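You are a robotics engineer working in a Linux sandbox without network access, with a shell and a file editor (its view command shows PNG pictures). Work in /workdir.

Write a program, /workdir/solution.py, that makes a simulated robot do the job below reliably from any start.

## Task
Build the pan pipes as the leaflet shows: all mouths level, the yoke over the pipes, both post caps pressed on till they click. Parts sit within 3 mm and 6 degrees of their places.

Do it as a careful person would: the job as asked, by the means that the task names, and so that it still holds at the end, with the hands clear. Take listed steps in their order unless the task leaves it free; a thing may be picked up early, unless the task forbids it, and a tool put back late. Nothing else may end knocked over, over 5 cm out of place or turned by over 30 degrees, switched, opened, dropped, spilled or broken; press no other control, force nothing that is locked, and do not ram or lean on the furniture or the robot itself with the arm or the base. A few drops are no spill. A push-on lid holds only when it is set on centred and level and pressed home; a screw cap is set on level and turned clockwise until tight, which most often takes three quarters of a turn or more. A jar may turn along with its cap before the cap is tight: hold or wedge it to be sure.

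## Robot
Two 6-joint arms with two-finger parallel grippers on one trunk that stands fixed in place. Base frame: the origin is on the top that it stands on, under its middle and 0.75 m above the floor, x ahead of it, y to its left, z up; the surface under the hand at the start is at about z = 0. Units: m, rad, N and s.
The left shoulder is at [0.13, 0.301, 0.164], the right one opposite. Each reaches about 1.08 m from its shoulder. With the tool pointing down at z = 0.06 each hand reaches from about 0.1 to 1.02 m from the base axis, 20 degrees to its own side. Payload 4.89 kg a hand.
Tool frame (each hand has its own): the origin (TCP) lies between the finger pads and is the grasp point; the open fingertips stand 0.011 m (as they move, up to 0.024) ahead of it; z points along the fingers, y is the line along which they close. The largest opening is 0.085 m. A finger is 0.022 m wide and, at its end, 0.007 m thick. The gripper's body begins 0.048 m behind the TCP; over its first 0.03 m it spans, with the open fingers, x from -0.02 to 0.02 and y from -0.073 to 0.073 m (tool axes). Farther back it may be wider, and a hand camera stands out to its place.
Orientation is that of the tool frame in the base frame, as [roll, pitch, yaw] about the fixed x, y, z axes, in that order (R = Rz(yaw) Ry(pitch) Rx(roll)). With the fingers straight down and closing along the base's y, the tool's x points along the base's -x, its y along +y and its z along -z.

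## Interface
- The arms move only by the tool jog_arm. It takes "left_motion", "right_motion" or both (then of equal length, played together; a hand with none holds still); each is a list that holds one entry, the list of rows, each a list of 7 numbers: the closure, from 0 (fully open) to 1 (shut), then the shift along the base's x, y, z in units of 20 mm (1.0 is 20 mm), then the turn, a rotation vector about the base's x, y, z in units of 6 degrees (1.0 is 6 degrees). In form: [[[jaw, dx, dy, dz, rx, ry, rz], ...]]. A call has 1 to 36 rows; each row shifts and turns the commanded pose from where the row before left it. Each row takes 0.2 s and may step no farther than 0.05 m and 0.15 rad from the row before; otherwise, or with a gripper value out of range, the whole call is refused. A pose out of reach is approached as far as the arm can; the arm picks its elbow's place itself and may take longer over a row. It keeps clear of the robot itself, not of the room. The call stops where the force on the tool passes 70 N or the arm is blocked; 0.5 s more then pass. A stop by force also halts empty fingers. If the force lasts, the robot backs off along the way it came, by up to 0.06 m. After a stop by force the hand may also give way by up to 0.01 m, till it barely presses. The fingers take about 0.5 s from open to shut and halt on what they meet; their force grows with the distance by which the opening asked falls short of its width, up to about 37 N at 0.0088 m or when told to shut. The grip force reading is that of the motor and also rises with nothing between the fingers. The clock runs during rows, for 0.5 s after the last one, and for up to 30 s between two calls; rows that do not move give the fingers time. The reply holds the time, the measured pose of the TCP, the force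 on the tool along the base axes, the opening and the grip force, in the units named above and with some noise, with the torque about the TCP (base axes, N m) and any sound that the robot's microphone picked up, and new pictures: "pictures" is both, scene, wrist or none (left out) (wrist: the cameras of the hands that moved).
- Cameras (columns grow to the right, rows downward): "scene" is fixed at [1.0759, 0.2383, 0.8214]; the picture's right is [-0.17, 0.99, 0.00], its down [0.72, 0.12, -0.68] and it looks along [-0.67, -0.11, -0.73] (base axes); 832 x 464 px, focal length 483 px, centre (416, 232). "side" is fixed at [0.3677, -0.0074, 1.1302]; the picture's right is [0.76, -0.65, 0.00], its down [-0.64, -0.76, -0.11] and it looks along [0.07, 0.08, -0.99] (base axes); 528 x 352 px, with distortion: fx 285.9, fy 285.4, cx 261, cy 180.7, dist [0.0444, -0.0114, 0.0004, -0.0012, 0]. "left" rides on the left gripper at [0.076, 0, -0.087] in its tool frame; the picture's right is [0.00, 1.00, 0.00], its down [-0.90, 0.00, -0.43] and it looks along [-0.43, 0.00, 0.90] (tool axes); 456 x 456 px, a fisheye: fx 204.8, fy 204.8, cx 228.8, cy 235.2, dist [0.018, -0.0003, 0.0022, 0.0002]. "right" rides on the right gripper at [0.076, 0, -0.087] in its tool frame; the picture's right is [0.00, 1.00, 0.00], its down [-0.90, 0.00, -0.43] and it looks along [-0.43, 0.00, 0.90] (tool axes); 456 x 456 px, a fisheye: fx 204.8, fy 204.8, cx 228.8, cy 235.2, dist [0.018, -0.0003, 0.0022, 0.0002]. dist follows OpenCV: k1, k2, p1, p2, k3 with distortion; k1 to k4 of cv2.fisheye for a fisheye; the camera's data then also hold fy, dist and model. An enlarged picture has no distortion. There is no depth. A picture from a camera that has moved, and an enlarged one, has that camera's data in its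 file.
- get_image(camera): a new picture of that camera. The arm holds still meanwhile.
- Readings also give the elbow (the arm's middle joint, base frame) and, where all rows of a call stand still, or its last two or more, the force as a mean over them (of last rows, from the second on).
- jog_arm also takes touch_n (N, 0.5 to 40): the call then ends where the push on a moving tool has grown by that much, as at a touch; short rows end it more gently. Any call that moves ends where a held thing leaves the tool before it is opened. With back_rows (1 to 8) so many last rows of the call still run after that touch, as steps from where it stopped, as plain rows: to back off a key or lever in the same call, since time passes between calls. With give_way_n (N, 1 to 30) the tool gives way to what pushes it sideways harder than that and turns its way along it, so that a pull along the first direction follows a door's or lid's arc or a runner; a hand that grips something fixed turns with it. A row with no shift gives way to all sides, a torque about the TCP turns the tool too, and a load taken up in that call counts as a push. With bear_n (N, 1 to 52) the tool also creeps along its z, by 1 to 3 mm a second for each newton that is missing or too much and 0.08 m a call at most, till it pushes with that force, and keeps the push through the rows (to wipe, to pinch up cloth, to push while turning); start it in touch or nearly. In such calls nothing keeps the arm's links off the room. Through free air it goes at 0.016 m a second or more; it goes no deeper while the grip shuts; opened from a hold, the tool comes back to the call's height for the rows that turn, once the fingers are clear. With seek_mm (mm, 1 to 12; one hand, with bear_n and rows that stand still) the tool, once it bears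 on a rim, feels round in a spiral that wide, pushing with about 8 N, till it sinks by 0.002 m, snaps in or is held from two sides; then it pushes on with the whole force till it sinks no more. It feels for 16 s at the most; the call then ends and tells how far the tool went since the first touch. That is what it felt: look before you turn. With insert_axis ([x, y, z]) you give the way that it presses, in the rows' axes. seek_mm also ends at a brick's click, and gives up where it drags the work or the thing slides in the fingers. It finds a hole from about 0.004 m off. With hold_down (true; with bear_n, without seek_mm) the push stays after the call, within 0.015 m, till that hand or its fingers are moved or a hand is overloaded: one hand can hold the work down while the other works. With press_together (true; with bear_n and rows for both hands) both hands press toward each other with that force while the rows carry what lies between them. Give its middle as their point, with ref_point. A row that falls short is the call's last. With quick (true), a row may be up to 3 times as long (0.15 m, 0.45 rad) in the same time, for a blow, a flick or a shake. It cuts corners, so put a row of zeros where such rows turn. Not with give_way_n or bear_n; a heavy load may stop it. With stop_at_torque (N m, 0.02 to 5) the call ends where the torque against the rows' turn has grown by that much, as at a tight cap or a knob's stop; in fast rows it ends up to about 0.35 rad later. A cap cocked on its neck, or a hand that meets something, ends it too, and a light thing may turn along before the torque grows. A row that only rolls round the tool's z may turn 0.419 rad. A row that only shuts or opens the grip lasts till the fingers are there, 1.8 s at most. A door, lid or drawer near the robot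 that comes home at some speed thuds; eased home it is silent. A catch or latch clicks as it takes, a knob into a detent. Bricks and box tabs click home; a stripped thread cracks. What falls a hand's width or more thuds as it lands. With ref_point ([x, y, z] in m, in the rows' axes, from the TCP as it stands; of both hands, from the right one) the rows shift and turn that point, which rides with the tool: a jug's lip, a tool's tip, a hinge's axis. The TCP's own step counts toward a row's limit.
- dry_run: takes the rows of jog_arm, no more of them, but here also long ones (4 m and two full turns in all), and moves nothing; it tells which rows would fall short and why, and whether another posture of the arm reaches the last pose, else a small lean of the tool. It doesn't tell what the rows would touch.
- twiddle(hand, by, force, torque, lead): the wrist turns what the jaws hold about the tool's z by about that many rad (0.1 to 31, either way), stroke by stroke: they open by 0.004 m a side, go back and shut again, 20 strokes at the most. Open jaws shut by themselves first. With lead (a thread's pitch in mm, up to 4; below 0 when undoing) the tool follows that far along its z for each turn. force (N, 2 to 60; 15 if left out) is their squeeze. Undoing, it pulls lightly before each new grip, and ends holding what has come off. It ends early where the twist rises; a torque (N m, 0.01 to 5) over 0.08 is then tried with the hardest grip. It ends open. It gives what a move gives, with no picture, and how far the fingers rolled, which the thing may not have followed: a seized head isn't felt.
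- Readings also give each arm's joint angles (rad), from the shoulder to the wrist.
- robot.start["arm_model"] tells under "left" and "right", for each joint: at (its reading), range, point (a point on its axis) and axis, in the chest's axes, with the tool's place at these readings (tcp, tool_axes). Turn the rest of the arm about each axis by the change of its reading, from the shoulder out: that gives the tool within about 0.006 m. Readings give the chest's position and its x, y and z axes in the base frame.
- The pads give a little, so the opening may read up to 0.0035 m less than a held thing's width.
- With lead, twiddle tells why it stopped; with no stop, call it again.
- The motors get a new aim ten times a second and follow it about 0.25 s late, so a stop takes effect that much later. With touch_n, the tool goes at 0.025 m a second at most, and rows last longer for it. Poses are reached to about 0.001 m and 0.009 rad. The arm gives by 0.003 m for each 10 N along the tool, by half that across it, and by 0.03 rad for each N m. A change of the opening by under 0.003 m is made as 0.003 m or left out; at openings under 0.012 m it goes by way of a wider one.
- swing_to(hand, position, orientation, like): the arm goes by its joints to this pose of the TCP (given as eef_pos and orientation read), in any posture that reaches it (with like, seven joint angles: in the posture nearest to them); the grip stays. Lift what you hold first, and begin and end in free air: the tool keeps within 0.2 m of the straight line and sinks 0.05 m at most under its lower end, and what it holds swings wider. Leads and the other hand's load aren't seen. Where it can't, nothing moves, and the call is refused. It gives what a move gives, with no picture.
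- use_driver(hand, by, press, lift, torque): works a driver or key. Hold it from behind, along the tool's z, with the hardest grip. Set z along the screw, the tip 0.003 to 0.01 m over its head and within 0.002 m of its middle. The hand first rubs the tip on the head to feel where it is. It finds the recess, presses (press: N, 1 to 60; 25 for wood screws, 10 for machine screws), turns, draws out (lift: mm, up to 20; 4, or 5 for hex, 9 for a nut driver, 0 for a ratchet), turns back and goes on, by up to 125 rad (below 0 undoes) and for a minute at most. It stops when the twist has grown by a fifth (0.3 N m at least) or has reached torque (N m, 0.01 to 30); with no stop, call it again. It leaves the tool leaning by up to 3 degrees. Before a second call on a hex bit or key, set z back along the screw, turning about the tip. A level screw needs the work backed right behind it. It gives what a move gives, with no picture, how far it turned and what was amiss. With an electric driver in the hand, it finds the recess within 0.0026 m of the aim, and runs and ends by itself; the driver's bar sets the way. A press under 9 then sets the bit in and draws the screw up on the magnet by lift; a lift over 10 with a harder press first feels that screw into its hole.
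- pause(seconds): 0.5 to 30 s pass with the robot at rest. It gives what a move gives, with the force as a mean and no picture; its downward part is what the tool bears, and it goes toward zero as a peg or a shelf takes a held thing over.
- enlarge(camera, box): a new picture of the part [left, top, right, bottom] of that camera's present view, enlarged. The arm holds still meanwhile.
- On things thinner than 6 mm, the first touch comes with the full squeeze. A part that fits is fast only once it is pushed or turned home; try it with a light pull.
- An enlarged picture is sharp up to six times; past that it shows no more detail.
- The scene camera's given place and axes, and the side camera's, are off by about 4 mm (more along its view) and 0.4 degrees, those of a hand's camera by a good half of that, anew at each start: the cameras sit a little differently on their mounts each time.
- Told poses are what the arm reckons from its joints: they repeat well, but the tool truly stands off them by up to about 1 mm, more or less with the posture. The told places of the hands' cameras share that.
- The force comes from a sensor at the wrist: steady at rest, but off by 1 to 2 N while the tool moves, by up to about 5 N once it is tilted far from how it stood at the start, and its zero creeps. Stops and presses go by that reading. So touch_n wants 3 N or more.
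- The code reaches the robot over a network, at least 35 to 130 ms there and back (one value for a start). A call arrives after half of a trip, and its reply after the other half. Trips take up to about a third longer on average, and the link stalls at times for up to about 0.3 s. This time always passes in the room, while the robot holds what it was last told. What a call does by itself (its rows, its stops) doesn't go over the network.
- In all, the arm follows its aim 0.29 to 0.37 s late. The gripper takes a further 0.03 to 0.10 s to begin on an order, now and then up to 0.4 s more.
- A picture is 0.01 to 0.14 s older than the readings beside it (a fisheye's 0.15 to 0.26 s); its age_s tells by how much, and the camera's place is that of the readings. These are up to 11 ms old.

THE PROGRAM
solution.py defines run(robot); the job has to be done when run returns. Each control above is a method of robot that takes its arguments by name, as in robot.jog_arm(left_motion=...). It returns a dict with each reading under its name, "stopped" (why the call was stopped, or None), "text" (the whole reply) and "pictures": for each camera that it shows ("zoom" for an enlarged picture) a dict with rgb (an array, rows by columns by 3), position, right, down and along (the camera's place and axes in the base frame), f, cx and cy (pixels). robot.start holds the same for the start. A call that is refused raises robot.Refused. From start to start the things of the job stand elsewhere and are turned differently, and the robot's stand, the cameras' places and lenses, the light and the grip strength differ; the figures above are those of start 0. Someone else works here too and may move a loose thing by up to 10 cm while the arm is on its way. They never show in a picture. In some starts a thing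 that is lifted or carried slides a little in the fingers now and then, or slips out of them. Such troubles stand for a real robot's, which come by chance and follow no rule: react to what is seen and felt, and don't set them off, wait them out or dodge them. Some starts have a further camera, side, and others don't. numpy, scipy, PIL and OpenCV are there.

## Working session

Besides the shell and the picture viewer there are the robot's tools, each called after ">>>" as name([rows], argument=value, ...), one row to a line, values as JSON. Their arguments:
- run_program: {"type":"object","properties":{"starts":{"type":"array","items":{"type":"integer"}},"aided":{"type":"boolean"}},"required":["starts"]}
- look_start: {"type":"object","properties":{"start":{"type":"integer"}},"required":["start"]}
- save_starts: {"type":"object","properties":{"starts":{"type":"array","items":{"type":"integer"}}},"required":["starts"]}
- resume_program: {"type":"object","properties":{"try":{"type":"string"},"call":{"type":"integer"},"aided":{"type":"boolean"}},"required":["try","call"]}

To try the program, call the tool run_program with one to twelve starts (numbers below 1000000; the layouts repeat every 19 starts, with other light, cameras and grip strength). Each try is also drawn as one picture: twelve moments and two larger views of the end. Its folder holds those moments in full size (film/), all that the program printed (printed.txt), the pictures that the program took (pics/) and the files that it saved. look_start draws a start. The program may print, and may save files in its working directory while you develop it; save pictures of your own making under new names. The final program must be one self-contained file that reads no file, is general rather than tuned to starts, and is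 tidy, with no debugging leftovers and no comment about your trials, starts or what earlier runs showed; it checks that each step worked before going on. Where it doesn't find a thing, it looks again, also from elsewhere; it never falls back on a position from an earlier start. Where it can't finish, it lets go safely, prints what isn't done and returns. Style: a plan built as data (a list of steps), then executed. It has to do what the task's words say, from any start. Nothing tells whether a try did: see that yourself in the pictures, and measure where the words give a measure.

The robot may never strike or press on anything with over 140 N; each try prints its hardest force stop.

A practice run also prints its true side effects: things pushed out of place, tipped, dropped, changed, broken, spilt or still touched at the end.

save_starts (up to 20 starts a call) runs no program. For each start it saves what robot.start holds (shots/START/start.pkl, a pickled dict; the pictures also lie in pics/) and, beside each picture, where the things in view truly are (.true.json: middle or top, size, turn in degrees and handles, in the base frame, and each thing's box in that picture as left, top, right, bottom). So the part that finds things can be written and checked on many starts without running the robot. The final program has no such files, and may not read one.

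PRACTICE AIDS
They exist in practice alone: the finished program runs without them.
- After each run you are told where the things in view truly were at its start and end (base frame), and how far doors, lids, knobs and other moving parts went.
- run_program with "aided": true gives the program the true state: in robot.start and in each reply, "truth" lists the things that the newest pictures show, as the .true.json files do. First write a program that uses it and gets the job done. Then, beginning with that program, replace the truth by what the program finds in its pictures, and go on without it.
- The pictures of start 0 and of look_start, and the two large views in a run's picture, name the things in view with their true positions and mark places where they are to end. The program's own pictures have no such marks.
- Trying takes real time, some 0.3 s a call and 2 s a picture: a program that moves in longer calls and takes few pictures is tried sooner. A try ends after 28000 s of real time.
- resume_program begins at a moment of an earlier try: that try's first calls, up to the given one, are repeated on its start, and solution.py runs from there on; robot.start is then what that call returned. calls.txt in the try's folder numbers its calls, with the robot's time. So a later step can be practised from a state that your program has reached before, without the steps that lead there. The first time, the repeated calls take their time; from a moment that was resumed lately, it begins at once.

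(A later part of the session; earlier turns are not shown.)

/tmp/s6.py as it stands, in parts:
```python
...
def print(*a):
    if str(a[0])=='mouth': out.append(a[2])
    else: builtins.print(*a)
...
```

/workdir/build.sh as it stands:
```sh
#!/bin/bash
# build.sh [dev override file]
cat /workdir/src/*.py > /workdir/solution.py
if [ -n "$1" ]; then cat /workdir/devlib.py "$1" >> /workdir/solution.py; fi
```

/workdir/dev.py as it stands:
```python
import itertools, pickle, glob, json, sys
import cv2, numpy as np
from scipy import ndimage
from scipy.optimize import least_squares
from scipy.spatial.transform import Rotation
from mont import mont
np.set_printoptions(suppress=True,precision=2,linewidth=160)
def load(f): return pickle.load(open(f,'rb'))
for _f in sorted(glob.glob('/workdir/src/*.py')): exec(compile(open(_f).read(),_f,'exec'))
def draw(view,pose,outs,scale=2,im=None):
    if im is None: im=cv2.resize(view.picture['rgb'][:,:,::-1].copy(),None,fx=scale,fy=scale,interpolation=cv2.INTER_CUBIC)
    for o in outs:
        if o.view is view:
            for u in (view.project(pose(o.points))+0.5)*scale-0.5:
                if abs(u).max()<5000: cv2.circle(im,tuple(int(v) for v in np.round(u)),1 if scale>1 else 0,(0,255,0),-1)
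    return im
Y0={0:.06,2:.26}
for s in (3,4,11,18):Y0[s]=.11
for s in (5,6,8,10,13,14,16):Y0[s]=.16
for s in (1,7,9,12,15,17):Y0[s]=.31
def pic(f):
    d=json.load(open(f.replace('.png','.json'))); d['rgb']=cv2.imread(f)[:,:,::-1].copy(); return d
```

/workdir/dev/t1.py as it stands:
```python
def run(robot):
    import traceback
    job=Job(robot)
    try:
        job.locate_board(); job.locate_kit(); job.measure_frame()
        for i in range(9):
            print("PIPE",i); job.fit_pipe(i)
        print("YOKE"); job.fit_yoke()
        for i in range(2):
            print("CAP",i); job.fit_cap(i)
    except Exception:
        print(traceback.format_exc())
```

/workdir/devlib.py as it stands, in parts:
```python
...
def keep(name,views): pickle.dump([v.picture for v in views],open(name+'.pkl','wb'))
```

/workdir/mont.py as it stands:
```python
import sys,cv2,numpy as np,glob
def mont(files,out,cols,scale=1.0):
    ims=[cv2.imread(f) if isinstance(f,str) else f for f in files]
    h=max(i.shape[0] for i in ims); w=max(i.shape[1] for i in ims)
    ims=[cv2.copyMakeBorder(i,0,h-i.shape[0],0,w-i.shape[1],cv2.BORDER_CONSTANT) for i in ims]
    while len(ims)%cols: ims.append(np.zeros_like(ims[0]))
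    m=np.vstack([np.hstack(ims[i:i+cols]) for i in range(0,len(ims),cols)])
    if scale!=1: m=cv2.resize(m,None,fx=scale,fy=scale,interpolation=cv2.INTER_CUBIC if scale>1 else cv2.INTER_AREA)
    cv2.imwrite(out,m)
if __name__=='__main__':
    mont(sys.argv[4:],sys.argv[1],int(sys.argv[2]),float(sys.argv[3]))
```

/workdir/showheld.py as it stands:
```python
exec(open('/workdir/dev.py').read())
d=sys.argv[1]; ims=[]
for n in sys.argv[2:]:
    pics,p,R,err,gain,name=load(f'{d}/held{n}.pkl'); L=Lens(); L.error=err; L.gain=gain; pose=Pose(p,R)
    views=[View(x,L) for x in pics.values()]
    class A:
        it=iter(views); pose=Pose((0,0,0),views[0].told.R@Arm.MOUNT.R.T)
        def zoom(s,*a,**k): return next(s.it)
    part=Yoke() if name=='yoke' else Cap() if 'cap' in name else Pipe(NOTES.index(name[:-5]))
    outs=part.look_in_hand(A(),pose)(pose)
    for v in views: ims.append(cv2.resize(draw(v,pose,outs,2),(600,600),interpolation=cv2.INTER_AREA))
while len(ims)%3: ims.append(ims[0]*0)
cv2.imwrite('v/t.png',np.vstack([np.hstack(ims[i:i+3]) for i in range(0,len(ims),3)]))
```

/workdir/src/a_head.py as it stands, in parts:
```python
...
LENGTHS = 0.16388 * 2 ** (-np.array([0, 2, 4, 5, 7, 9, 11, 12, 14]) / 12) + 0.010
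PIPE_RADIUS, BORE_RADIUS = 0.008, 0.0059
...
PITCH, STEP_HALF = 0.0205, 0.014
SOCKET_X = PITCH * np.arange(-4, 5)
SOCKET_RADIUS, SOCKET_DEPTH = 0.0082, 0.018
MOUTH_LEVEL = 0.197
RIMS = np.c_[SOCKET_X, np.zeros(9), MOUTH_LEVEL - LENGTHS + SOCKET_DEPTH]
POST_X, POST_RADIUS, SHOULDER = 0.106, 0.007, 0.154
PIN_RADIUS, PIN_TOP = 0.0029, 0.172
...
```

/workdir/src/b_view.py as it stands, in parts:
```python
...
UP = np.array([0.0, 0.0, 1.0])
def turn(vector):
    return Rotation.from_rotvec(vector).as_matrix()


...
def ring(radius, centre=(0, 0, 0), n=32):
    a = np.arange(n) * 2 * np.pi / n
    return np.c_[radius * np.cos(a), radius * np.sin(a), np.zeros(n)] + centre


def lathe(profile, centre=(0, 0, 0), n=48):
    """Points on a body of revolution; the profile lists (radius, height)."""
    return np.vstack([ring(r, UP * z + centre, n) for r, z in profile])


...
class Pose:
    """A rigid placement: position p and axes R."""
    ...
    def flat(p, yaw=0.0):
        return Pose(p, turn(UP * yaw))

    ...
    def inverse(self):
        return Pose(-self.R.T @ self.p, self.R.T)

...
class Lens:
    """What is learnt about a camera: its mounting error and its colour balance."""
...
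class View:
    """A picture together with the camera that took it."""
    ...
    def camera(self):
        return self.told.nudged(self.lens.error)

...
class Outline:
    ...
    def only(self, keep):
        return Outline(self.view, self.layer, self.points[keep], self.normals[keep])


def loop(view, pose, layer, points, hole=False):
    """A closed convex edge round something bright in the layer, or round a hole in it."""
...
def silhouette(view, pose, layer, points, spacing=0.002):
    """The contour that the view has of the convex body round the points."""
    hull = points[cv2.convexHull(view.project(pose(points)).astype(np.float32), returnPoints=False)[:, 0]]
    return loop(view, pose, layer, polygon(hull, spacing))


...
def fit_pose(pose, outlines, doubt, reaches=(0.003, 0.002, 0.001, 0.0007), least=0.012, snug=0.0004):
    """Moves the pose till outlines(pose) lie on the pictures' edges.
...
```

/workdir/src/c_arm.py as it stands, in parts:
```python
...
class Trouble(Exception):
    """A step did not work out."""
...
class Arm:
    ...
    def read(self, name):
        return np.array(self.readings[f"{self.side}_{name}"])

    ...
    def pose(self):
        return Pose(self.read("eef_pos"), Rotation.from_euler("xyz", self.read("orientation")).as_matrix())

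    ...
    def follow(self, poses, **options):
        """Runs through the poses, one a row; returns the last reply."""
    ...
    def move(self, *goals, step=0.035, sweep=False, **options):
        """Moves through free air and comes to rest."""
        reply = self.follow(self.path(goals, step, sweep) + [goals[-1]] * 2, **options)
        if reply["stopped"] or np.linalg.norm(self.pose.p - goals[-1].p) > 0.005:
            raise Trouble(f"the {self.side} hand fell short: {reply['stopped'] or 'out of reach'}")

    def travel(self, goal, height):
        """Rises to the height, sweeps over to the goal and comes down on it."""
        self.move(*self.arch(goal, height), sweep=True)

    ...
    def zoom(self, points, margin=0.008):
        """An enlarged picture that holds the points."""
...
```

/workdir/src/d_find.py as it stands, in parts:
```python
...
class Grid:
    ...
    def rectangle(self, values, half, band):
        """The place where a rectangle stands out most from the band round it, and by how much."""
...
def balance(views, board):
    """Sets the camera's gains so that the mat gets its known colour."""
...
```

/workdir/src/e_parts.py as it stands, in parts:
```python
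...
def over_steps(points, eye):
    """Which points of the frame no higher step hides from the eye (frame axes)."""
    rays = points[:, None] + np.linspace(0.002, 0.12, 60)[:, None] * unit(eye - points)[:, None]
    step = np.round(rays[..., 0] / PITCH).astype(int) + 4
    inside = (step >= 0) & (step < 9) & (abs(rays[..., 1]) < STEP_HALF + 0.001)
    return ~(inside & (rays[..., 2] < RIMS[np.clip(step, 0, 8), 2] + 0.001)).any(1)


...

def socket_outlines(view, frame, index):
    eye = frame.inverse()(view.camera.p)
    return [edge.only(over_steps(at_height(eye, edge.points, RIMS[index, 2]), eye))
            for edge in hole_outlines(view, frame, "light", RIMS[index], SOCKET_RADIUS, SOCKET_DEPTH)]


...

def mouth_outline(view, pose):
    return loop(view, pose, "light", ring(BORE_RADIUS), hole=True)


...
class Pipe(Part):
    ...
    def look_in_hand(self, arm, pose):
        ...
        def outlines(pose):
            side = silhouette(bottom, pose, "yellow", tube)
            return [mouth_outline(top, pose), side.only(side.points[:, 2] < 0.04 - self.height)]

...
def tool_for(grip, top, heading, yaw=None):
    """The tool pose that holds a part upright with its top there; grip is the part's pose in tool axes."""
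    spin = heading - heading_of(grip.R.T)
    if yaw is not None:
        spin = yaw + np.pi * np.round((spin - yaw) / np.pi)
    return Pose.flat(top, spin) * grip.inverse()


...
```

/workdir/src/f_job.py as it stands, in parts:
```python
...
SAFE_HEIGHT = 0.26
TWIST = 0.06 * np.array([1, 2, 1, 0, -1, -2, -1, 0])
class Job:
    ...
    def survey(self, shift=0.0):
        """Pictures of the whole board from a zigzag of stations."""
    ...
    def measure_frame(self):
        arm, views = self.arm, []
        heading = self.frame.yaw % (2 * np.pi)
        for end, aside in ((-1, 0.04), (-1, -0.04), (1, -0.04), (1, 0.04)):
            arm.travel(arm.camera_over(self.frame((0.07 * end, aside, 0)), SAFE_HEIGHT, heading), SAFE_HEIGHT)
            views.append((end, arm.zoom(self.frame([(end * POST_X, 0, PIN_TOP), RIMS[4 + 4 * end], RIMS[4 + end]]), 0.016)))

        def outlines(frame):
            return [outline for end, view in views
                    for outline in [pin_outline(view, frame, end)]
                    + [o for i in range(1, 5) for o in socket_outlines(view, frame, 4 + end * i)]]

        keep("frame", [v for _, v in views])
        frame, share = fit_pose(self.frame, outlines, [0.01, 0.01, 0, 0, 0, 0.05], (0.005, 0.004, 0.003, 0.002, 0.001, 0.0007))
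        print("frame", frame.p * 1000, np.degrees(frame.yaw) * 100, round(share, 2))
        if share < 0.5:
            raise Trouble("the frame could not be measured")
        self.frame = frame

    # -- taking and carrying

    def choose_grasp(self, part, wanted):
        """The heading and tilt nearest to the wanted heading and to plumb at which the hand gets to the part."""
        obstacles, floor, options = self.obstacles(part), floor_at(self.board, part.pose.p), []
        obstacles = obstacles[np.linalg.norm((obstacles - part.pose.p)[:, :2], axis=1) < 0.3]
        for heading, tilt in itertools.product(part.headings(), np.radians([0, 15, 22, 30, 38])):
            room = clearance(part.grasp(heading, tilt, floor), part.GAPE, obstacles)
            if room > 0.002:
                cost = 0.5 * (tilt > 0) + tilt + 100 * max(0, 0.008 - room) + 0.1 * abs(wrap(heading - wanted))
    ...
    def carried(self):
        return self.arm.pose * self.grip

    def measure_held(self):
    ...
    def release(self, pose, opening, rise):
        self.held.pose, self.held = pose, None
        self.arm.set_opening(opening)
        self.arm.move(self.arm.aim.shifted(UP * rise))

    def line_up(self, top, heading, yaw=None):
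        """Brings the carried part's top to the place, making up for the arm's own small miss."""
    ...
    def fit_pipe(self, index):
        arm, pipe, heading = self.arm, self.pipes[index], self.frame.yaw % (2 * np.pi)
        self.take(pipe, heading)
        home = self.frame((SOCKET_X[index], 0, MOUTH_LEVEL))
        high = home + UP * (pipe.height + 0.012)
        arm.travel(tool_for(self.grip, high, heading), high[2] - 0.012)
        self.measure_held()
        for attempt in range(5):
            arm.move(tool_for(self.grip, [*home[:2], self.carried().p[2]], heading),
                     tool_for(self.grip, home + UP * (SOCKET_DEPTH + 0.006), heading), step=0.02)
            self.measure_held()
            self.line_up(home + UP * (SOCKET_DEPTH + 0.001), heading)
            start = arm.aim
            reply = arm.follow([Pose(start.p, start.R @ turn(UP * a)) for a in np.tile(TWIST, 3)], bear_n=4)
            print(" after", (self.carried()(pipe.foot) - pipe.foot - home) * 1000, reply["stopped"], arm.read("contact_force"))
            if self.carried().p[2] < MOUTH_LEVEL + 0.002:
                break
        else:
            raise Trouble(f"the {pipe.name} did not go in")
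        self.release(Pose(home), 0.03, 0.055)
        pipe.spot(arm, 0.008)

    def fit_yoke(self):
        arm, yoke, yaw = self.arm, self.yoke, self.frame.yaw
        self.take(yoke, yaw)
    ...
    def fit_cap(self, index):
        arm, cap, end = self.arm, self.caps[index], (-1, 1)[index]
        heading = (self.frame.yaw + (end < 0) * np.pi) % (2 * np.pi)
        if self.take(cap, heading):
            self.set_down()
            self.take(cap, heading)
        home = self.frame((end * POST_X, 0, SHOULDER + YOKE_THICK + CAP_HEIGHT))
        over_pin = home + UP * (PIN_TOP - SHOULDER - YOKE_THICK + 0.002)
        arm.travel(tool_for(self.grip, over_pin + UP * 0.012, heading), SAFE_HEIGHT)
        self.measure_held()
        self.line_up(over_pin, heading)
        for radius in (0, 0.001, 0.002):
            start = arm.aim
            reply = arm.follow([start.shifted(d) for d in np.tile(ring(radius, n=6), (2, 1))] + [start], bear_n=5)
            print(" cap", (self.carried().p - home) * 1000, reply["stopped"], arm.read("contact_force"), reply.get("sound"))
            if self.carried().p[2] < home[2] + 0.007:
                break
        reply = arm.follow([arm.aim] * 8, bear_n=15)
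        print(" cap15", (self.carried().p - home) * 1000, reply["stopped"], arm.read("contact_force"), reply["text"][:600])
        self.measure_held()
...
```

View /workdir/v/t.png

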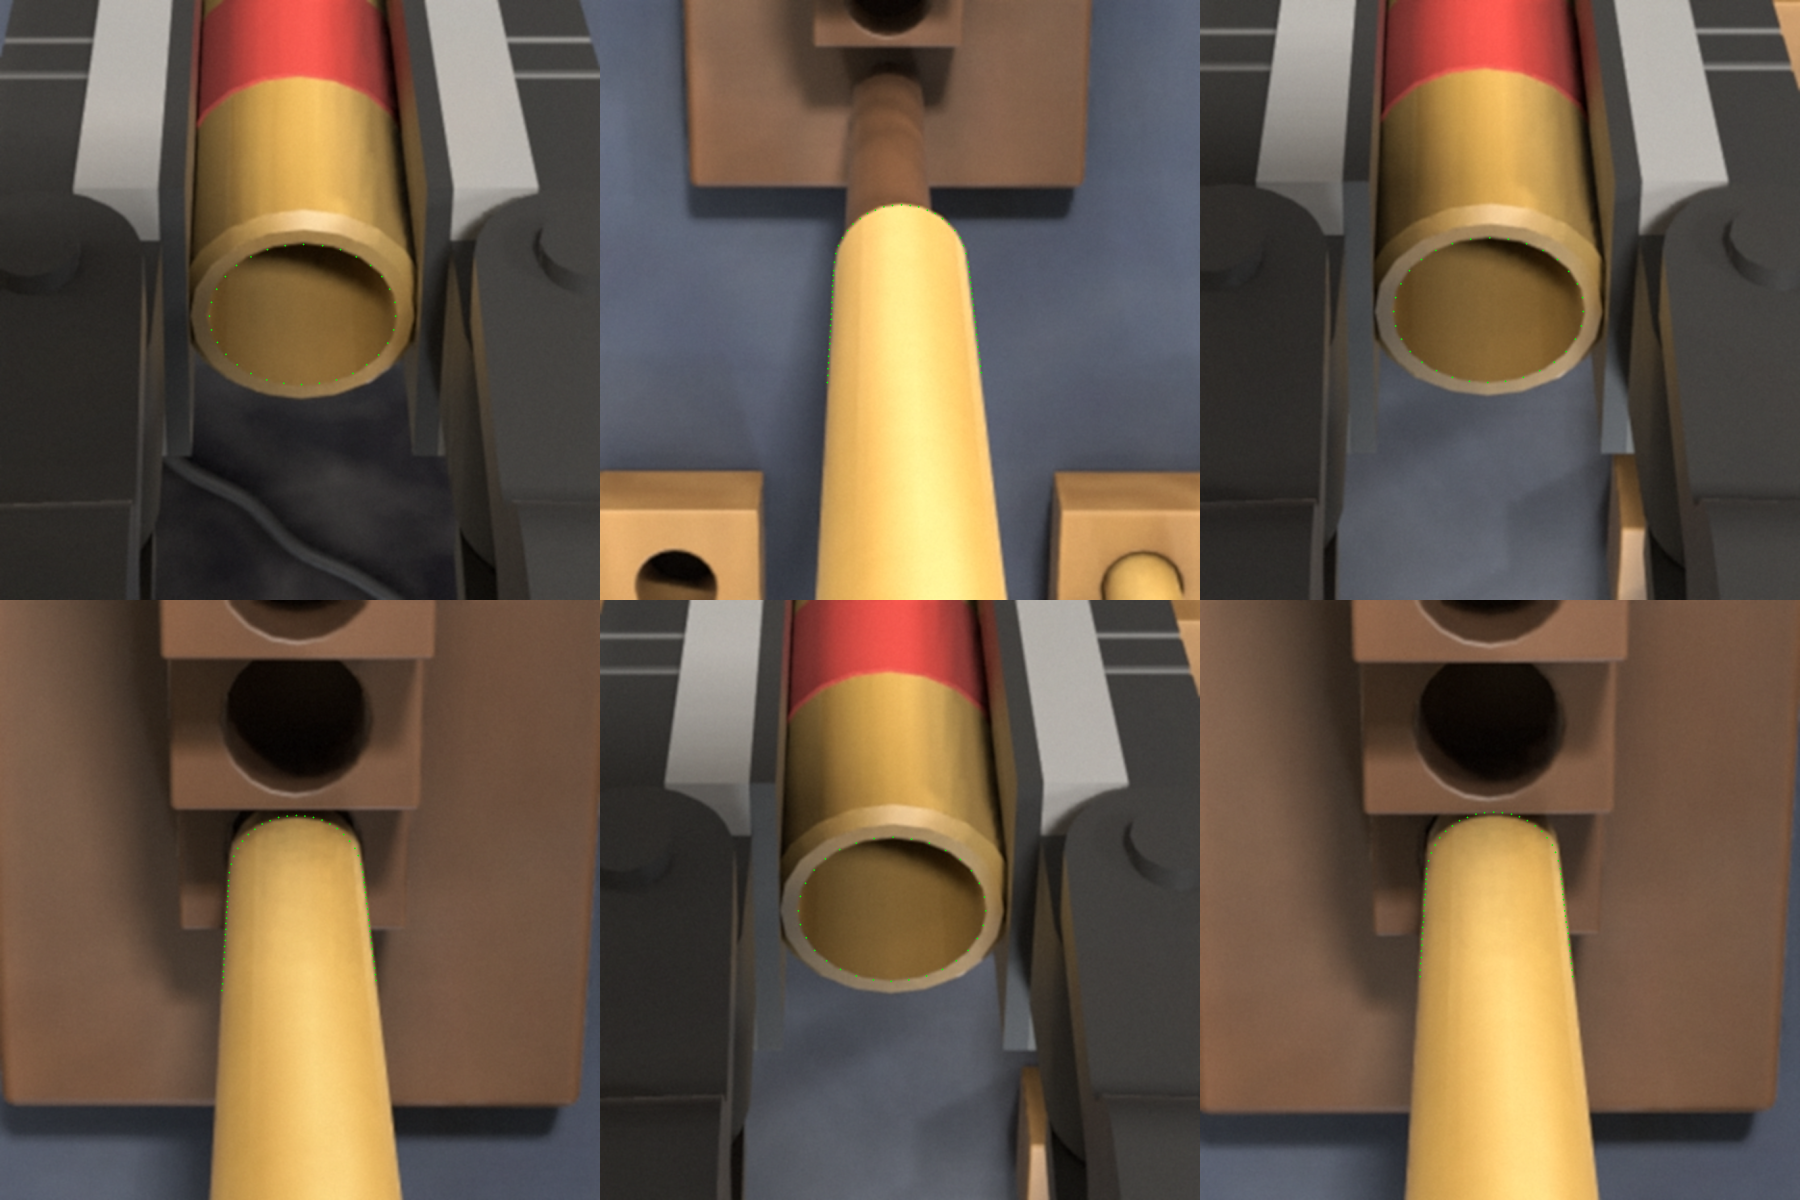

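```bash
cd /workdir && cat > /tmp/s10.py <<'E'
exec(open('/workdir/dev.py').read())
frame=Pose.flat((.3594,.3098,0),np.radians(-90.068)); ims=[]
for n in range(1,7):
    pics,p,R,err,gain,name=load(f'runs/013_start12/held{n}.pkl'); L=Lens(); L.error=err; L.gain=gain; pose=Pose(p,R)
    v=[View(x,L) for x in pics.values()][1]
    outs=lambda f:[o for i in range(1,4) for o in socket_outlines(v,f,i)]
    f,sh=fit_pose(frame,outs,[.002,.002,0,0,0,0],(0.002,0.001,0.0007)) if n>1 else (frame,0)
    print(n,'mouth',p*1000,'foot',pose(-UP*LENGTHS[0])*1000,'frame shift',(f.p-frame.p)*1000,round(sh,2))
    if n in (2,4,6):
        rims=[loop(v,frame,'light',ring(SOCKET_RADIUS,RIMS[i])) for i in range(3)]+[loop(v,frame,'light',rectangle(np.array([PITCH/2,STEP_HALF]),RIMS[i,2],.002)+(SOCKET_X[i],0,0)) for i in range(3)]
        im=draw(v,frame,rims,3); ims.append(im[0:700,380:1000])
cv2.imwrite('v/t.png',np.hstack(ims))
E
python3 /tmp/s10.py; grep calib runs/013_start12/log.txt
```

```text
1 mouth [358.68 393.65 380.39] foot [358.62 392.68 206.51] frame shift [0. 0. 0.] 0
2 mouth [359.24 391.48 221.04] foot [359.12 392.78  47.17] frame shift [-0.42  0.35  0.  ] 0.39
3 mouth [359.86 391.84 219.16] foot [358.89 392.5   45.29] frame shift [0.17 0.48 0.  ] 0.48
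4 mouth [359.3  391.84 220.46] foot [359.02 392.35  46.58] frame shift [0.19 0.51 0.  ] 0.48
5 mouth [359.65 392.05 220.74] foot [359.35 394.23  46.88] frame shift [0.24 0.3  0.  ] 0.3
6 mouth [359.39 391.5  220.61] foot [359.04 393.44  46.74] frame shift [0.26 0.24 0.  ] 0.38
calib 9 [-3.4 -1.2 -8.2  5.8 -2.8  3.9] [0.  0.  0.2 0.1 0.1 0.1 0.  0.2 0.  0.2 0.2 0.4 0.1 0.1 0.1 0.1 0.1 0.1] [404.7 519.9 182.9]
```

View /workdir/v/t.png

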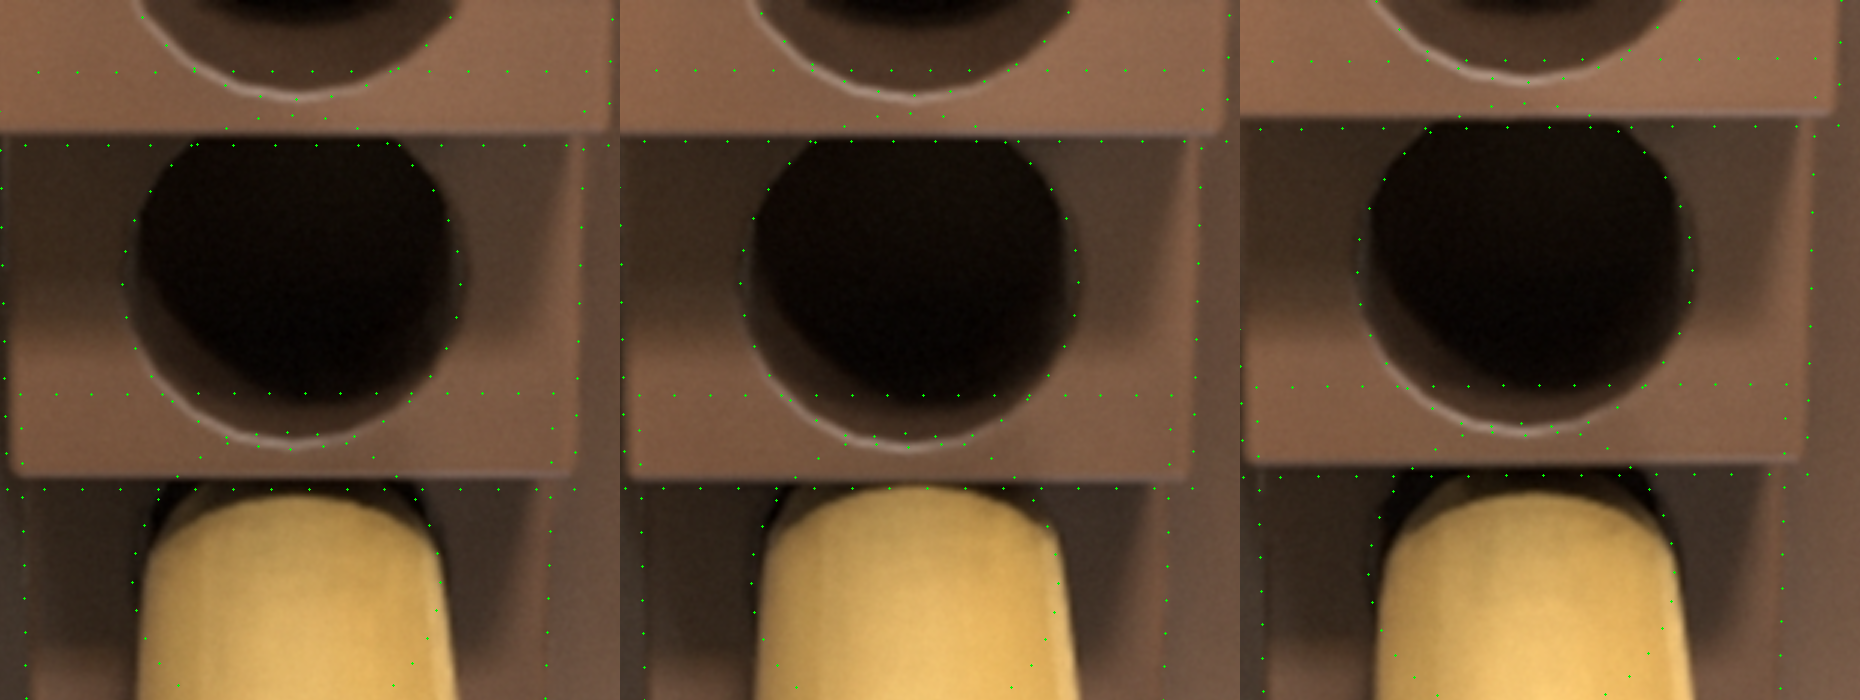

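```bash
cd /workdir
cat > /tmp/s11.py <<'E'
exec(open('/workdir/dev.py').read())
np.set_printoptions(precision=1)
for run,err in (('012_start12',[-3.4,-1.7,-8.6,2.7,-3,1.9]),('013_start12',[-3.4,-1.2,-8.2,5.8,-2.8,3.9])):
    L=Lens(); L.error=np.array(err)/1000
    balance([View(p,L) for p in load(f'runs/{run}/survey.pkl')],Pose.flat((.325,.31,0),-np.pi/2))
    F=Pose.flat((.36,.31,0),-np.pi/2); print(run)
    for end,p in zip((-1,-1,1,1),load(f'runs/{run}/frame.pkl')):
        v=View(p,L); r=[]
        for lay in ('yellow','gold'):
            pin = lathe([(PIN_RADIUS, SHOULDER + 0.001), (PIN_RADIUS, PIN_TOP - 0.0007),(PIN_RADIUS-.0007,PIN_TOP)], (end * POST_X, 0, 0), 24)
            f,sh=fit_pose(F,lambda f:[silhouette(v,f,lay,pin,.001)],[.003,.003,0,0,0,0],(.002,.001,.0007)); r.append((lay,(f.p-F.p)[:2]*1000,round(float(sh),2)))
        def rims(f):
            eye=f.inverse()(v.camera.p); o=[loop(v,f,'light',ring(SOCKET_RADIUS,RIMS[4+end*i]),hole=True) for i in range(1,5)]
            return [e.only(over_steps(e.points,eye)) for e in o]
        f,sh=fit_pose(F,rims,[.003,.003,0,0,0,0],(.001,.0007)); r.append(('rims',(f.p-F.p)[:2]*1000,round(float(sh),2)))
        print(end,r)
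    for v in [View(p,L) for p in load(f'runs/{run}/calib.pkl')]:
        M=Pose((.405,.52,.1829)); r=[]
        f,sh=fit_pose(M,lambda f:[mouth_outline(v,f)],[.003,.003,0,0,0,0],(.0015,.001,.0007)); r.append(((f.p-M.p)[:2]*1000,round(float(sh),2)))
        tube=lathe([(.008,-.012),(.008,-.001),(.007,0)])
        def outer(f):
            o=silhouette(v,f,'gold',tube,.001); return [o.only(o.points[:,2]>-.011)]
        f,sh=fit_pose(M,outer,[.003,.003,0,0,0,0],(.0015,.001,.0007)); r.append(((f.p-M.p)[:2]*1000,round(float(sh),2)))
        print('   ',(v.camera.p-M.p)*1000,r)
for n in range(1,7):
    pics,p,R,err,gain,name=load(f'runs/013_start12/held{n}.pkl'); L=Lens(); L.error=err; L.gain=gain; pose=Pose(p,R)
    top,bottom=[View(x,L) for x in pics.values()]; h=LENGTHS[0]
    tube = lathe([(PIPE_RADIUS - 0.001, -h), (PIPE_RADIUS, 0.001 - h), (PIPE_RADIUS, 0)])
    def outlines(pose):
        side = silhouette(bottom, pose, "gold", tube)
        return [mouth_outline(top, pose), side.only(side.points[:, 2] < 0.04 - h)]
    f,sh=fit_pose(pose,outlines,Pipe.DOUBT_IN_HAND,(0.005, 0.003, 0.002, 0.001, 0.0007))
    print(n,f.p*1000,f(-UP*h)*1000,sh)
E
python3 /tmp/s11.py
```

```text
012_start12
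-1 [('yellow', array([-0.3,  0. ]), 0.81), ('gold', array([-0.4,  0.1]), 0.86), ('rims', array([-0.6, -0.2]), 0.75)]
-1 [('yellow', array([-0.4, -0.3]), 0.79), ('gold', array([-0.4, -0.1]), 0.72), ('rims', array([-0.5, -0.3]), 0.71)]
1 [('yellow', array([-0.4, -0.2]), 0.83), ('gold', array([-0.4, -0.2]), 0.93), ('rims', array([-0.4, -0.4]), 0.88)]
1 [('yellow', array([-0.3, -0.1]), 0.86), ('gold', array([-0.4, -0.1]), 0.95), ('rims', array([-0.5, -0.3]), 0.89)]
    [-35.9   0.3 153.4] [(array([-0.4, -0.3]), 1.0), (array([-0.5, -0.3]), 1.0)]
    [ -7.5 -59.7 252.8] [(array([-0.4, -0.3]), 1.0), (array([-0.4, -0.2]), 0.9)]
    [ 62.   84.2 252.6] [(array([-0.1, -0.5]), 1.0), (array([-0.1, -0.6]), 1.0)]
    [ -2.7  -0.  143.2] [(array([-0.4, -0.2]), 1.0), (array([-0.3, -0.2]), 0.53)]
    [-80.9  36.9 143. ] [(array([-0.5, -0.3]), 1.0), (array([-0.2, -0.3]), 0.99)]
    [-58.4  -0.5 262.7] [(array([-0.2, -0.2]), 1.0), (array([-0.3, -0.3]), 1.0)]
    [ 51.4 -80.8 252.5] [(array([-0.3, -0.1]), 1.0), (array([-0.3, -0.2]), 1.0)]
    [ 41.6  -0.4 143.5] [(array([-0.4, -0. ]), 1.0), (array([-0.4, -0. ]), 1.0)]
    [  2.4 -80.  143.2] [(array([-0.2, -0.4]), 1.0), (array([-0.2, -0.5]), 0.81)]
013_start12
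-1 [('yellow', array([-0.4,  0. ]), 0.81), ('gold', array([-0.5,  0.1]), 0.76), ('rims', array([-1. , -0.4]), 0.75)]
-1 [('yellow', array([-0.4, -0.2]), 0.83), ('gold', array([-0.4, -0.1]), 0.66), ('rims', array([-0.6, -0.4]), 0.71)]
1 [('yellow', array([-0.7, -0.1]), 0.81), ('gold', array([-0.7, -0. ]), 0.9), ('rims', array([-0.6, -0.3]), 0.8)]
1 [('yellow', array([-0.8, -0.1]), 0.79), ('gold', array([-0.9, -0.1]), 0.97), ('rims', array([-0.9, -0.3]), 0.88)]
    [-35.5   1.1 153.1] [(array([-0.3, -0.1]), 1.0), (array([-0.5, -0.2]), 1.0)]
    [ -6.4 -59.3 252.7] [(array([-0.3,  0.1]), 1.0), (array([-0.2,  0.2]), 0.89)]
    [ 61.1  84.1 253. ] [(array([-0.3, -0.1]), 1.0), (array([-0.3, -0.2]), 1.0)]
    [ -3.2  -0.9 143.8] [(array([-0.2, -0.3]), 1.0), (array([-0.2, -0.3]), 0.57)]
    [-80.6  37.2 143. ] [(array([-0.5, -0.1]), 1.0), (array([-0.3, -0.2]), 0.97)]
    [-58.2   0.5 262.8] [(array([-0.1,  0.2]), 1.0), (array([-0.2,  0.2]), 1.0)]
    [ 52.2 -80.2 252.9] [(array([-0.4, -0.3]), 1.0), (array([-0.4, -0.4]), 1.0)]
    [ 42.3   0.1 143.4] [(array([-0.4, -0.2]), 1.0), (array([-0.4, -0.3]), 1.0)]
    [  2.  -79.8 143.1] [(array([-0.3, -0.3]), 1.0), (array([-0.3, -0.4]), 0.78)]
1 [358.7 393.5 380.6] [358.7 392.3 206.7] 0.9680851063829787
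2 [359.3 391.1 221.4] [358.9 392.2  47.6] 0.9032258064516129
3 [359.9 391.9 219.1] [358.6 391.9  45.3] 0.8387096774193549
4 [359.3 391.8 220.6] [358.8 391.7  46.7] 0.8602150537634409
5 [359.7 391.2 221.7] [359.4 392.2  47.8] 0.978494623655914
6 [359.4 390.7 221.5] [359.1 391.2  47.6] 0.946236559139785
```

```bash
cd /workdir && python3 - <<'E'
s=open('/workdir/src/e_parts.py').read()
old=s[s.index("def socket_outlines"):s.index("def mouth_outline")]
new='''def socket_outline(view, frame, index):
    rim = loop(view, frame, "light", ring(SOCKET_RADIUS, RIMS[index]), hole=True)
    return rim.only(over_steps(rim.points, frame.inverse()(view.camera.p)))


def pin_outline(view, frame, end):
    profile = [(PIN_RADIUS, SHOULDER + 0.001), (PIN_RADIUS, PIN_TOP - 0.0007), (PIN_RADIUS - 0.0007, PIN_TOP)]
    return silhouette(view, frame, "gold", lathe(profile, (end * POST_X, 0, 0), 24), 0.0005)


'''
s=s.replace(old,new)
s=s.replace('side = silhouette(bottom, pose, "yellow", tube)','side = silhouette(bottom, pose, "gold", tube)')
open('/workdir/src/e_parts.py','w').write(s)
s=open('/workdir/src/c_arm.py').read()
s=s.replace("[goals[-1]] * 2, **options","[goals[-1]] * 4, **options")
open('/workdir/src/c_arm.py','w').write(s)
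s=open('/workdir/src/f_job.py').read()
old=s[s.index("        def outlines(frame):\n            return [outline for end"):s.index("        print(\"frame\", frame.p")]
new='''        def pins(frame):
            return [pin_outline(view, frame, end) for end, view in views]

        def sockets(frame):
            return [socket_outline(view, frame, 4 + end * i) for end, view in views for i in range(1, 5)]

        keep("frame", [v for _, v in views])
        frame, _ = fit_pose(self.frame, pins, [0.01, 0.01, 0, 0, 0, 0.05], (0.007, 0.005, 0.003, 0.002, 0.001))
        frame, share = fit_pose(frame, lambda f: pins(f) + sockets(f), [0.002, 0.002, 0, 0, 0, 0.01], (0.001, 0.0007))
'''
s=s.replace(old,new)
s=s.replace('''    # -- taking and carrying
''','''    def sight_frame(self, sockets, ends):
        """Corrects the frame's place by how these sockets and pins show from where the hand is."""
        view = self.arm.zoom(self.frame([*RIMS[sockets], *[(end * POST_X, 0, PIN_TOP) for end in ends]]), 0.016)
        frame, share = fit_pose(self.frame, lambda f: [socket_outline(view, f, i) for i in sockets]
                                + [pin_outline(view, f, end) for end in ends], [0.002, 0.002, 0, 0, 0, 0], (0.0012, 0.0009, 0.0007))
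        print("  frame", (frame.p - self.frame.p) * 1000, round(share, 2))
        if share > 0.3:
            self.frame = frame

    # -- taking and carrying
''')
old=s[s.index("        for attempt in range(5):\n            arm.move(tool_for(self.grip, [*home"):s.index("        self.release(Pose(home), 0.03, 0.055)")]
new='''        for attempt in range(5):
            arm.move(tool_for(self.grip, [*home[:2], self.carried().p[2]], heading),
                     tool_for(self.grip, home + UP * (SOCKET_DEPTH + 0.02), heading), step=0.02)
            self.measure_held()
            self.sight_frame(list(range(index + 1, 9))[:3], [1] * (index > 5))
            home = self.frame((SOCKET_X[index], 0, MOUTH_LEVEL))
            self.line_up(home + UP * (SOCKET_DEPTH + 0.002), heading)
            start, before = arm.aim, np.inf
            while MOUTH_LEVEL + 0.0015 < self.carried().p[2] < before - 0.004:
                before = self.carried().p[2]
                reply = arm.follow([Pose(arm.aim.p, start.R @ turn(UP * a)) for a in np.tile(TWIST, 3)], bear_n=4)
                print(" after", (self.carried()(pipe.foot) - pipe.foot - home) * 1000, reply["stopped"], arm.read("contact_force"))
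            if self.carried().p[2] < MOUTH_LEVEL + 0.0025:
                break
        else:
            raise Trouble(f"the {pipe.name} did not go in")
'''
s=s.replace(old,new)
s=s.replace('''        arm.travel(tool_for(self.grip, over_pin + UP * 0.012, heading), SAFE_HEIGHT)
        self.measure_held()
        self.line_up(over_pin, heading)
''','''        arm.travel(tool_for(self.grip, over_pin + UP * 0.02, heading), SAFE_HEIGHT)
        self.measure_held()
        self.sight_frame([], [end])
        home = self.frame((end * POST_X, 0, home[2]))
        self.line_up([*home[:2], over_pin[2]], heading)
''')
open('/workdir/src/f_job.py','w').write(s)
E
./build.sh dev/t1.py
```

```text
(no output)
```

>>> run_program(starts=[12])

```text
start 12: the program ran to its end; ended at 434 s after 249 calls; force stops 0; side effects: pan board is still touched; picture: runs/014_start12/film.png
truly, at the start (base frame, m): do pipe middle [0.405, 0.52, 0.096], turned -90.0 degrees; re pipe middle [0.305, 0.1, 0.087], turned -90.0 degrees; mi pipe middle [0.305, 0.59, 0.079], turned -90.0 degrees; fa pipe middle [0.405, 0.03, 0.075], turned -90.0 degrees; sol pipe middle [0.305, 0.52, 0.069], turned -90.0 degrees; la pipe middle [0.305, -0.04, 0.063], turned -90.0 degrees; si pipe middle [0.305, 0.66, 0.057], turned -90.0 degrees; high do pipe middle [0.405, 0.1, 0.055], turned -90.0 degrees; high re pipe middle [0.405, 0.59, 0.051], turned -90.0 degrees; pipe yoke middle [0.215, 0.31, 0.025], turned -90.0 degrees; post cap middle [0.147, 0.316, 0.008], turned -9.0 degrees; post cap middle [0.379, 0.149, 0.017], turned -76.0 degrees; electric pencil sharpener start key middle [0.555, 0.462, 0.112], slid to -0.0 (shut 0.0, open 0.003); label printer battery cover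 middle [0.351, -0.155, 0.032], turned to 0.0 degrees (shut 0.0, open 115.0); label printer letter q key middle [0.285, -0.132, 0.026], slid to -0.0 (shut 0.0, open 0.003); electric pencil sharpener middle [0.59, 0.45, 0.055], turned -90.0 degrees
truly, at the end (base frame, m): do pipe middle [0.36, 0.396, 0.11], turned -78.0 degrees; re pipe middle [0.36, 0.376, 0.119], turned -90.0 degrees; mi pipe middle [0.36, 0.356, 0.127], turned -90.0 degrees; fa pipe middle [0.36, 0.335, 0.131], turned -90.0 degrees; sol pipe middle [0.36, 0.315, 0.137], turned -90.0 degrees; la pipe middle [0.36, 0.294, 0.143], turned -90.0 degrees; si pipe middle [0.36, 0.274, 0.148], turned -90.0 degrees; high do pipe middle [0.36, 0.253, 0.151], turned -90.0 degrees; high re pipe middle [0.36, 0.233, 0.155], turned -90.0 degrees; pipe yoke middle [0.36, 0.316, 0.159], turned -90.0 degrees; post cap middle [0.147, 0.316, 0.008], turned -9.0 degrees; post cap middle [0.379, 0.149, 0.017], turned -76.0 degrees; pan pipe work board middle [0.325, 0.31, 0.016], turned -90.0 degrees; pan pipe frame middle [0.36, 0.315, 0.09], turned -90.0 degrees; desk stapler lever middle [0.609, -0.43, 0.096], turned to -0.0 degrees (shut 0.0, open 20.0); card terminal one key middle [0.28, -0.536, 0.028], slid to -0.0 (shut 0.0, open 0.003)
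truly, parts that move: electric pencil sharpener start key slides from 0 (shut) to 3 (open) mm: -0 at the start, -0 to -0 on the way, -0 at the end; label printer battery cover turns from 0 (shut) to 115 (open) degrees: 0 at the start, 0 to 0 on the way, 0 at the end; label printer letter q key slides from 0 (shut) to 3 (open) mm: -0 at the start, -0 to -0 on the way, -0 at the end; desk stapler lever turns from 0 (shut) to 20 (open) degrees: -0 at the start, -0 to -0 on the way, -0 at the end; card terminal one key slides from 0 (shut) to 3 (open) mm: -0 at the start, -0 to -0 on the way, -0 at the end; card terminal two key slides from 0 (shut) to 3 (open) mm: -0 at the start, -0 to -0 on the way, -0 at the end; electric pencil sharpener shavings drawer slides from 0 (shut) to 70 (open) mm: 0 at the start, 0 to 0 on the way, 0 at the end; label printer letter w key slides from 0 (shut) to 3 (open) mm: -0 at the start, -0 to -0 on the way, -0 at the end
```

```bash
cd /workdir && sed -n '/^frame/,$p' runs/014_start12/log.txt | grep -v "^  spot\|^ miss\|^ width" | cut -c1-330
```

```text
frame [359.5 310.    0. ] -8993.701312203688 0.79
PIPE 0
 grasp do pipe 270 0 68 None
 held 1 [ 0.1  0.2 -0.6] [-3.   1.9 -0. ] [-0.2 -0.3 -0.6] 0.99 0.0152
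 held 2 [0.  0.2 0.3] [0.5 0.2 0. ] [-0.   0.2  0.3] 0.99 0.0152
  frame [ 0.2 -0.1  0. ] 0.95
 after [-0.1 -0.3  1.3] None [-1.   0.   0.4]
PIPE 1
 grasp re pipe 270 0 71 None
 held 3 [ 0.1  0.4 -0.7] [0.5 2.7 0. ] [-0.3  0.5 -0.7] 0.86 0.0156
 held 4 [ 0.  -0.2  0.1] [ 1.5 -0.2 -0. ] [0.  0.1 0.1] 1.0 0.0156
  frame [-0.2  0.1  0. ] 0.94
 after [ 0.1 -0.2  2.8] None [-0.5  0.8  0.8]
 after [-0.1 -0.2 -0.6] None [-0.9  0.   3.6]
PIPE 2
 grasp mi pipe 270 0 54 None
 held 5 [-0.4 -0.4  0.2] [-2.1 -0.5  0. ] [-0.4 -0.6  0.2] 0.82 0.0156
 held 6 [0.1 0.2 0. ] [ 1.6  2.5 -0. ] [-0.2  0.5  0. ] 0.91 0.0156
  frame [-0.1  0.1  0. ] 0.96
 after [ 0.4 -0.   3.8] None [-0.2  0.8  0.4]
 after [0.6 0.  0.2] None [-0.6  0.8  6.6]
PIPE 3
 grasp fa pipe 270 0 54 None
 held 7 [ 0.1  0.1 -0.6] [1.6 1.9 0. ] [-0.2  0.3 -0.6] 0.84 0.0156
 held 8 [ 0.1 -0.5  0.6] [ 2.9  0.6 -0. ] [ 0.  -0.1  0.6] 0.88 0.0156
  frame [-0.  -0.2  0. ] 0.98
 after [-0.5 -0.3  3.3] None [0.2 1.1 1. ]
 after [ 0.3 -0.   0.1] None [-0.9  0.   4.1]
PIPE 4
 grasp sol pipe 270 0 34 None
 held 9 [-0.1  0.2 -0.3] [-4.  -2.3 -0. ] [ 0.1 -0.2 -0.3] 0.83 0.0156
 held 10 [-0.3  0.1  0.5] [ 2.8  0.5 -0. ] [-0.3  0.4  0.5] 0.95 0.0156
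  frame [0. 0. 0.] 0.96
 after [-0.2 -0.1  2. ] None [-0.5  0.7  0.8]
 after [ 0.2  0.2 -0.1] None [0.  0.3 3.7]
PIPE 5
 grasp la pipe 270 0 51 None
 held 11 [-1.4 -0.2  0.1] [-12.2  -3.3   0. ] [-1.1 -1.5  0.1] 0.67 0.0156
 held 12 [ 0.3  0.5 -0.4] [13.7  0.9 -0. ] [ 0.2  1.9 -0.4] 0.99 0.0156
  frame [ 0.2 -0.2  0. ] 0.98
 after [ 0.3 -0.4  5.5] None [-0.7  0.4  0.5]
 after [ 0.4 -0.2 -0.4] None [-0.5  0.3  3.7]
PIPE 6
 grasp si pipe 270 0 40 None
 held 13 [ 0.4  0.2 -0.3] [-2.5  0.4 -0. ] [ 0.4 -0.1 -0.3] 0.87 0.0156
 held 14 [-0.4  0.3  0. ] [ 0.2  0.3 -0. ] [-0.4  0.3  0. ] 0.94 0.0156
  frame [-0.4  0.2  0. ] 0.94
 after [-0.2 -0.3  5.7] None [0.  0.1 1.2]
 after [ 0.3 -0.  -0.3] None [-0.1  0.1  3.5]
PIPE 7
 grasp high do pipe 270 0 35 None
 held 15 [-0.6  0.1  0.4] [0.2 2.  0. ] [-0.8  0.1  0.4] 0.83 0.0156
 held 16 [ 0.1 -0.4  0.2] [2.4 1.4 0. ] [-0.1 -0.2  0.2] 0.97 0.0156
  frame [0.3 0.  0. ] 0.95
 after [-0.5  0.1  2.8] None [-0.2  0.9  0.8]
 after [-0.3 -0.2  0.2] None [ 0.5 -0.6  3.7]
PIPE 8
 grasp high re pipe 270 0 26 None
 held 17 [-0.2  0.1  0.1] [-3.   4.5  0. ] [-0.6 -0.2  0.1] 0.85 0.0156
 held 18 [ 0.3 -0.2 -0.3] [ 3.5 -0.3  0. ] [ 0.3  0.1 -0.3] 0.96 0.0156
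  frame [0.1 0.1 0. ] 0.96
 after [0.  0.2 0.1] None [-0.6 -0.5  0.4]
YOKE
 grasp yoke 90 22 31 None
  yoke [214.6 309.7  29. ] -89.77239862049922 0.77
  yoke [214.7 309.9  29. ] -89.85008094953905 0.78
 held 19 [-0.5 -0.7 -0.7] [-7.3 -9.9 -1.8] [-0.4 -0.7 -0.7] 0.85 0.032
 held 20 [-0.2  0.2 -0.8] [-4.4 11.2 -0.1] [-0.3  0.2 -0.8] 0.82 0.032
 pipes [ 0.2 -0.2 21. ] None [-0.1  1.3 -0.5]
 held 21 [-1.4 -0.3  0.8] [ 18.  -29.9  -1.8] [-1.2 -0.2  0.8] 0.65 0.032
 yaw -1.5475612542210637
 pins [ 0.   3.  10.7] None [-1.2 -5.9  1.7] [-28.   0.   5.]
 pins [-0.1  4.6  6.8] None [-1.6 -5.8  1.3] [-31.  -6.   1.]
 pins [ 0.2  7.7 -0.1] None [-0.3 -8.   4.5] [-20.  -3.  -2.]
 held 22 [-2.4  0.3 -0. ] [-12.3 -22.8   1.2] [-2.3  0.2 -0. ] 0.53 0.032
CAP 0
 grasp post cap 105 30 50 None
  cap [146.6 315.5  15. ] 0.85
Traceback (most recent call last):
  File "solution.py", line 1151, in run
    print("CAP",i); job.fit_cap(i)
                    ~~~~~~~~~~~^^^
  File "solution.py", line 1105, in fit_cap
    if self.take(cap, heading):
       ~~~~~~~~~^^^^^^^^^^^^^^
  File "solution.py", line 993, in take
    arm.move(goal, touch_n=8)
    ~~~~~~~~^^^^^^^^^^^^^^^^^
  File "solution.py", line 421, in move
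    raise Trouble(f"the {self.side} hand fell short: {reply['stopped'] or 'out of reach'}")
<run_path>.Trouble: the left hand fell short: stopped in row 2 (left hand): the force on the tool changed by as much as was asked; the commanded pose now lies on the row's line, as far along as the tool got
```

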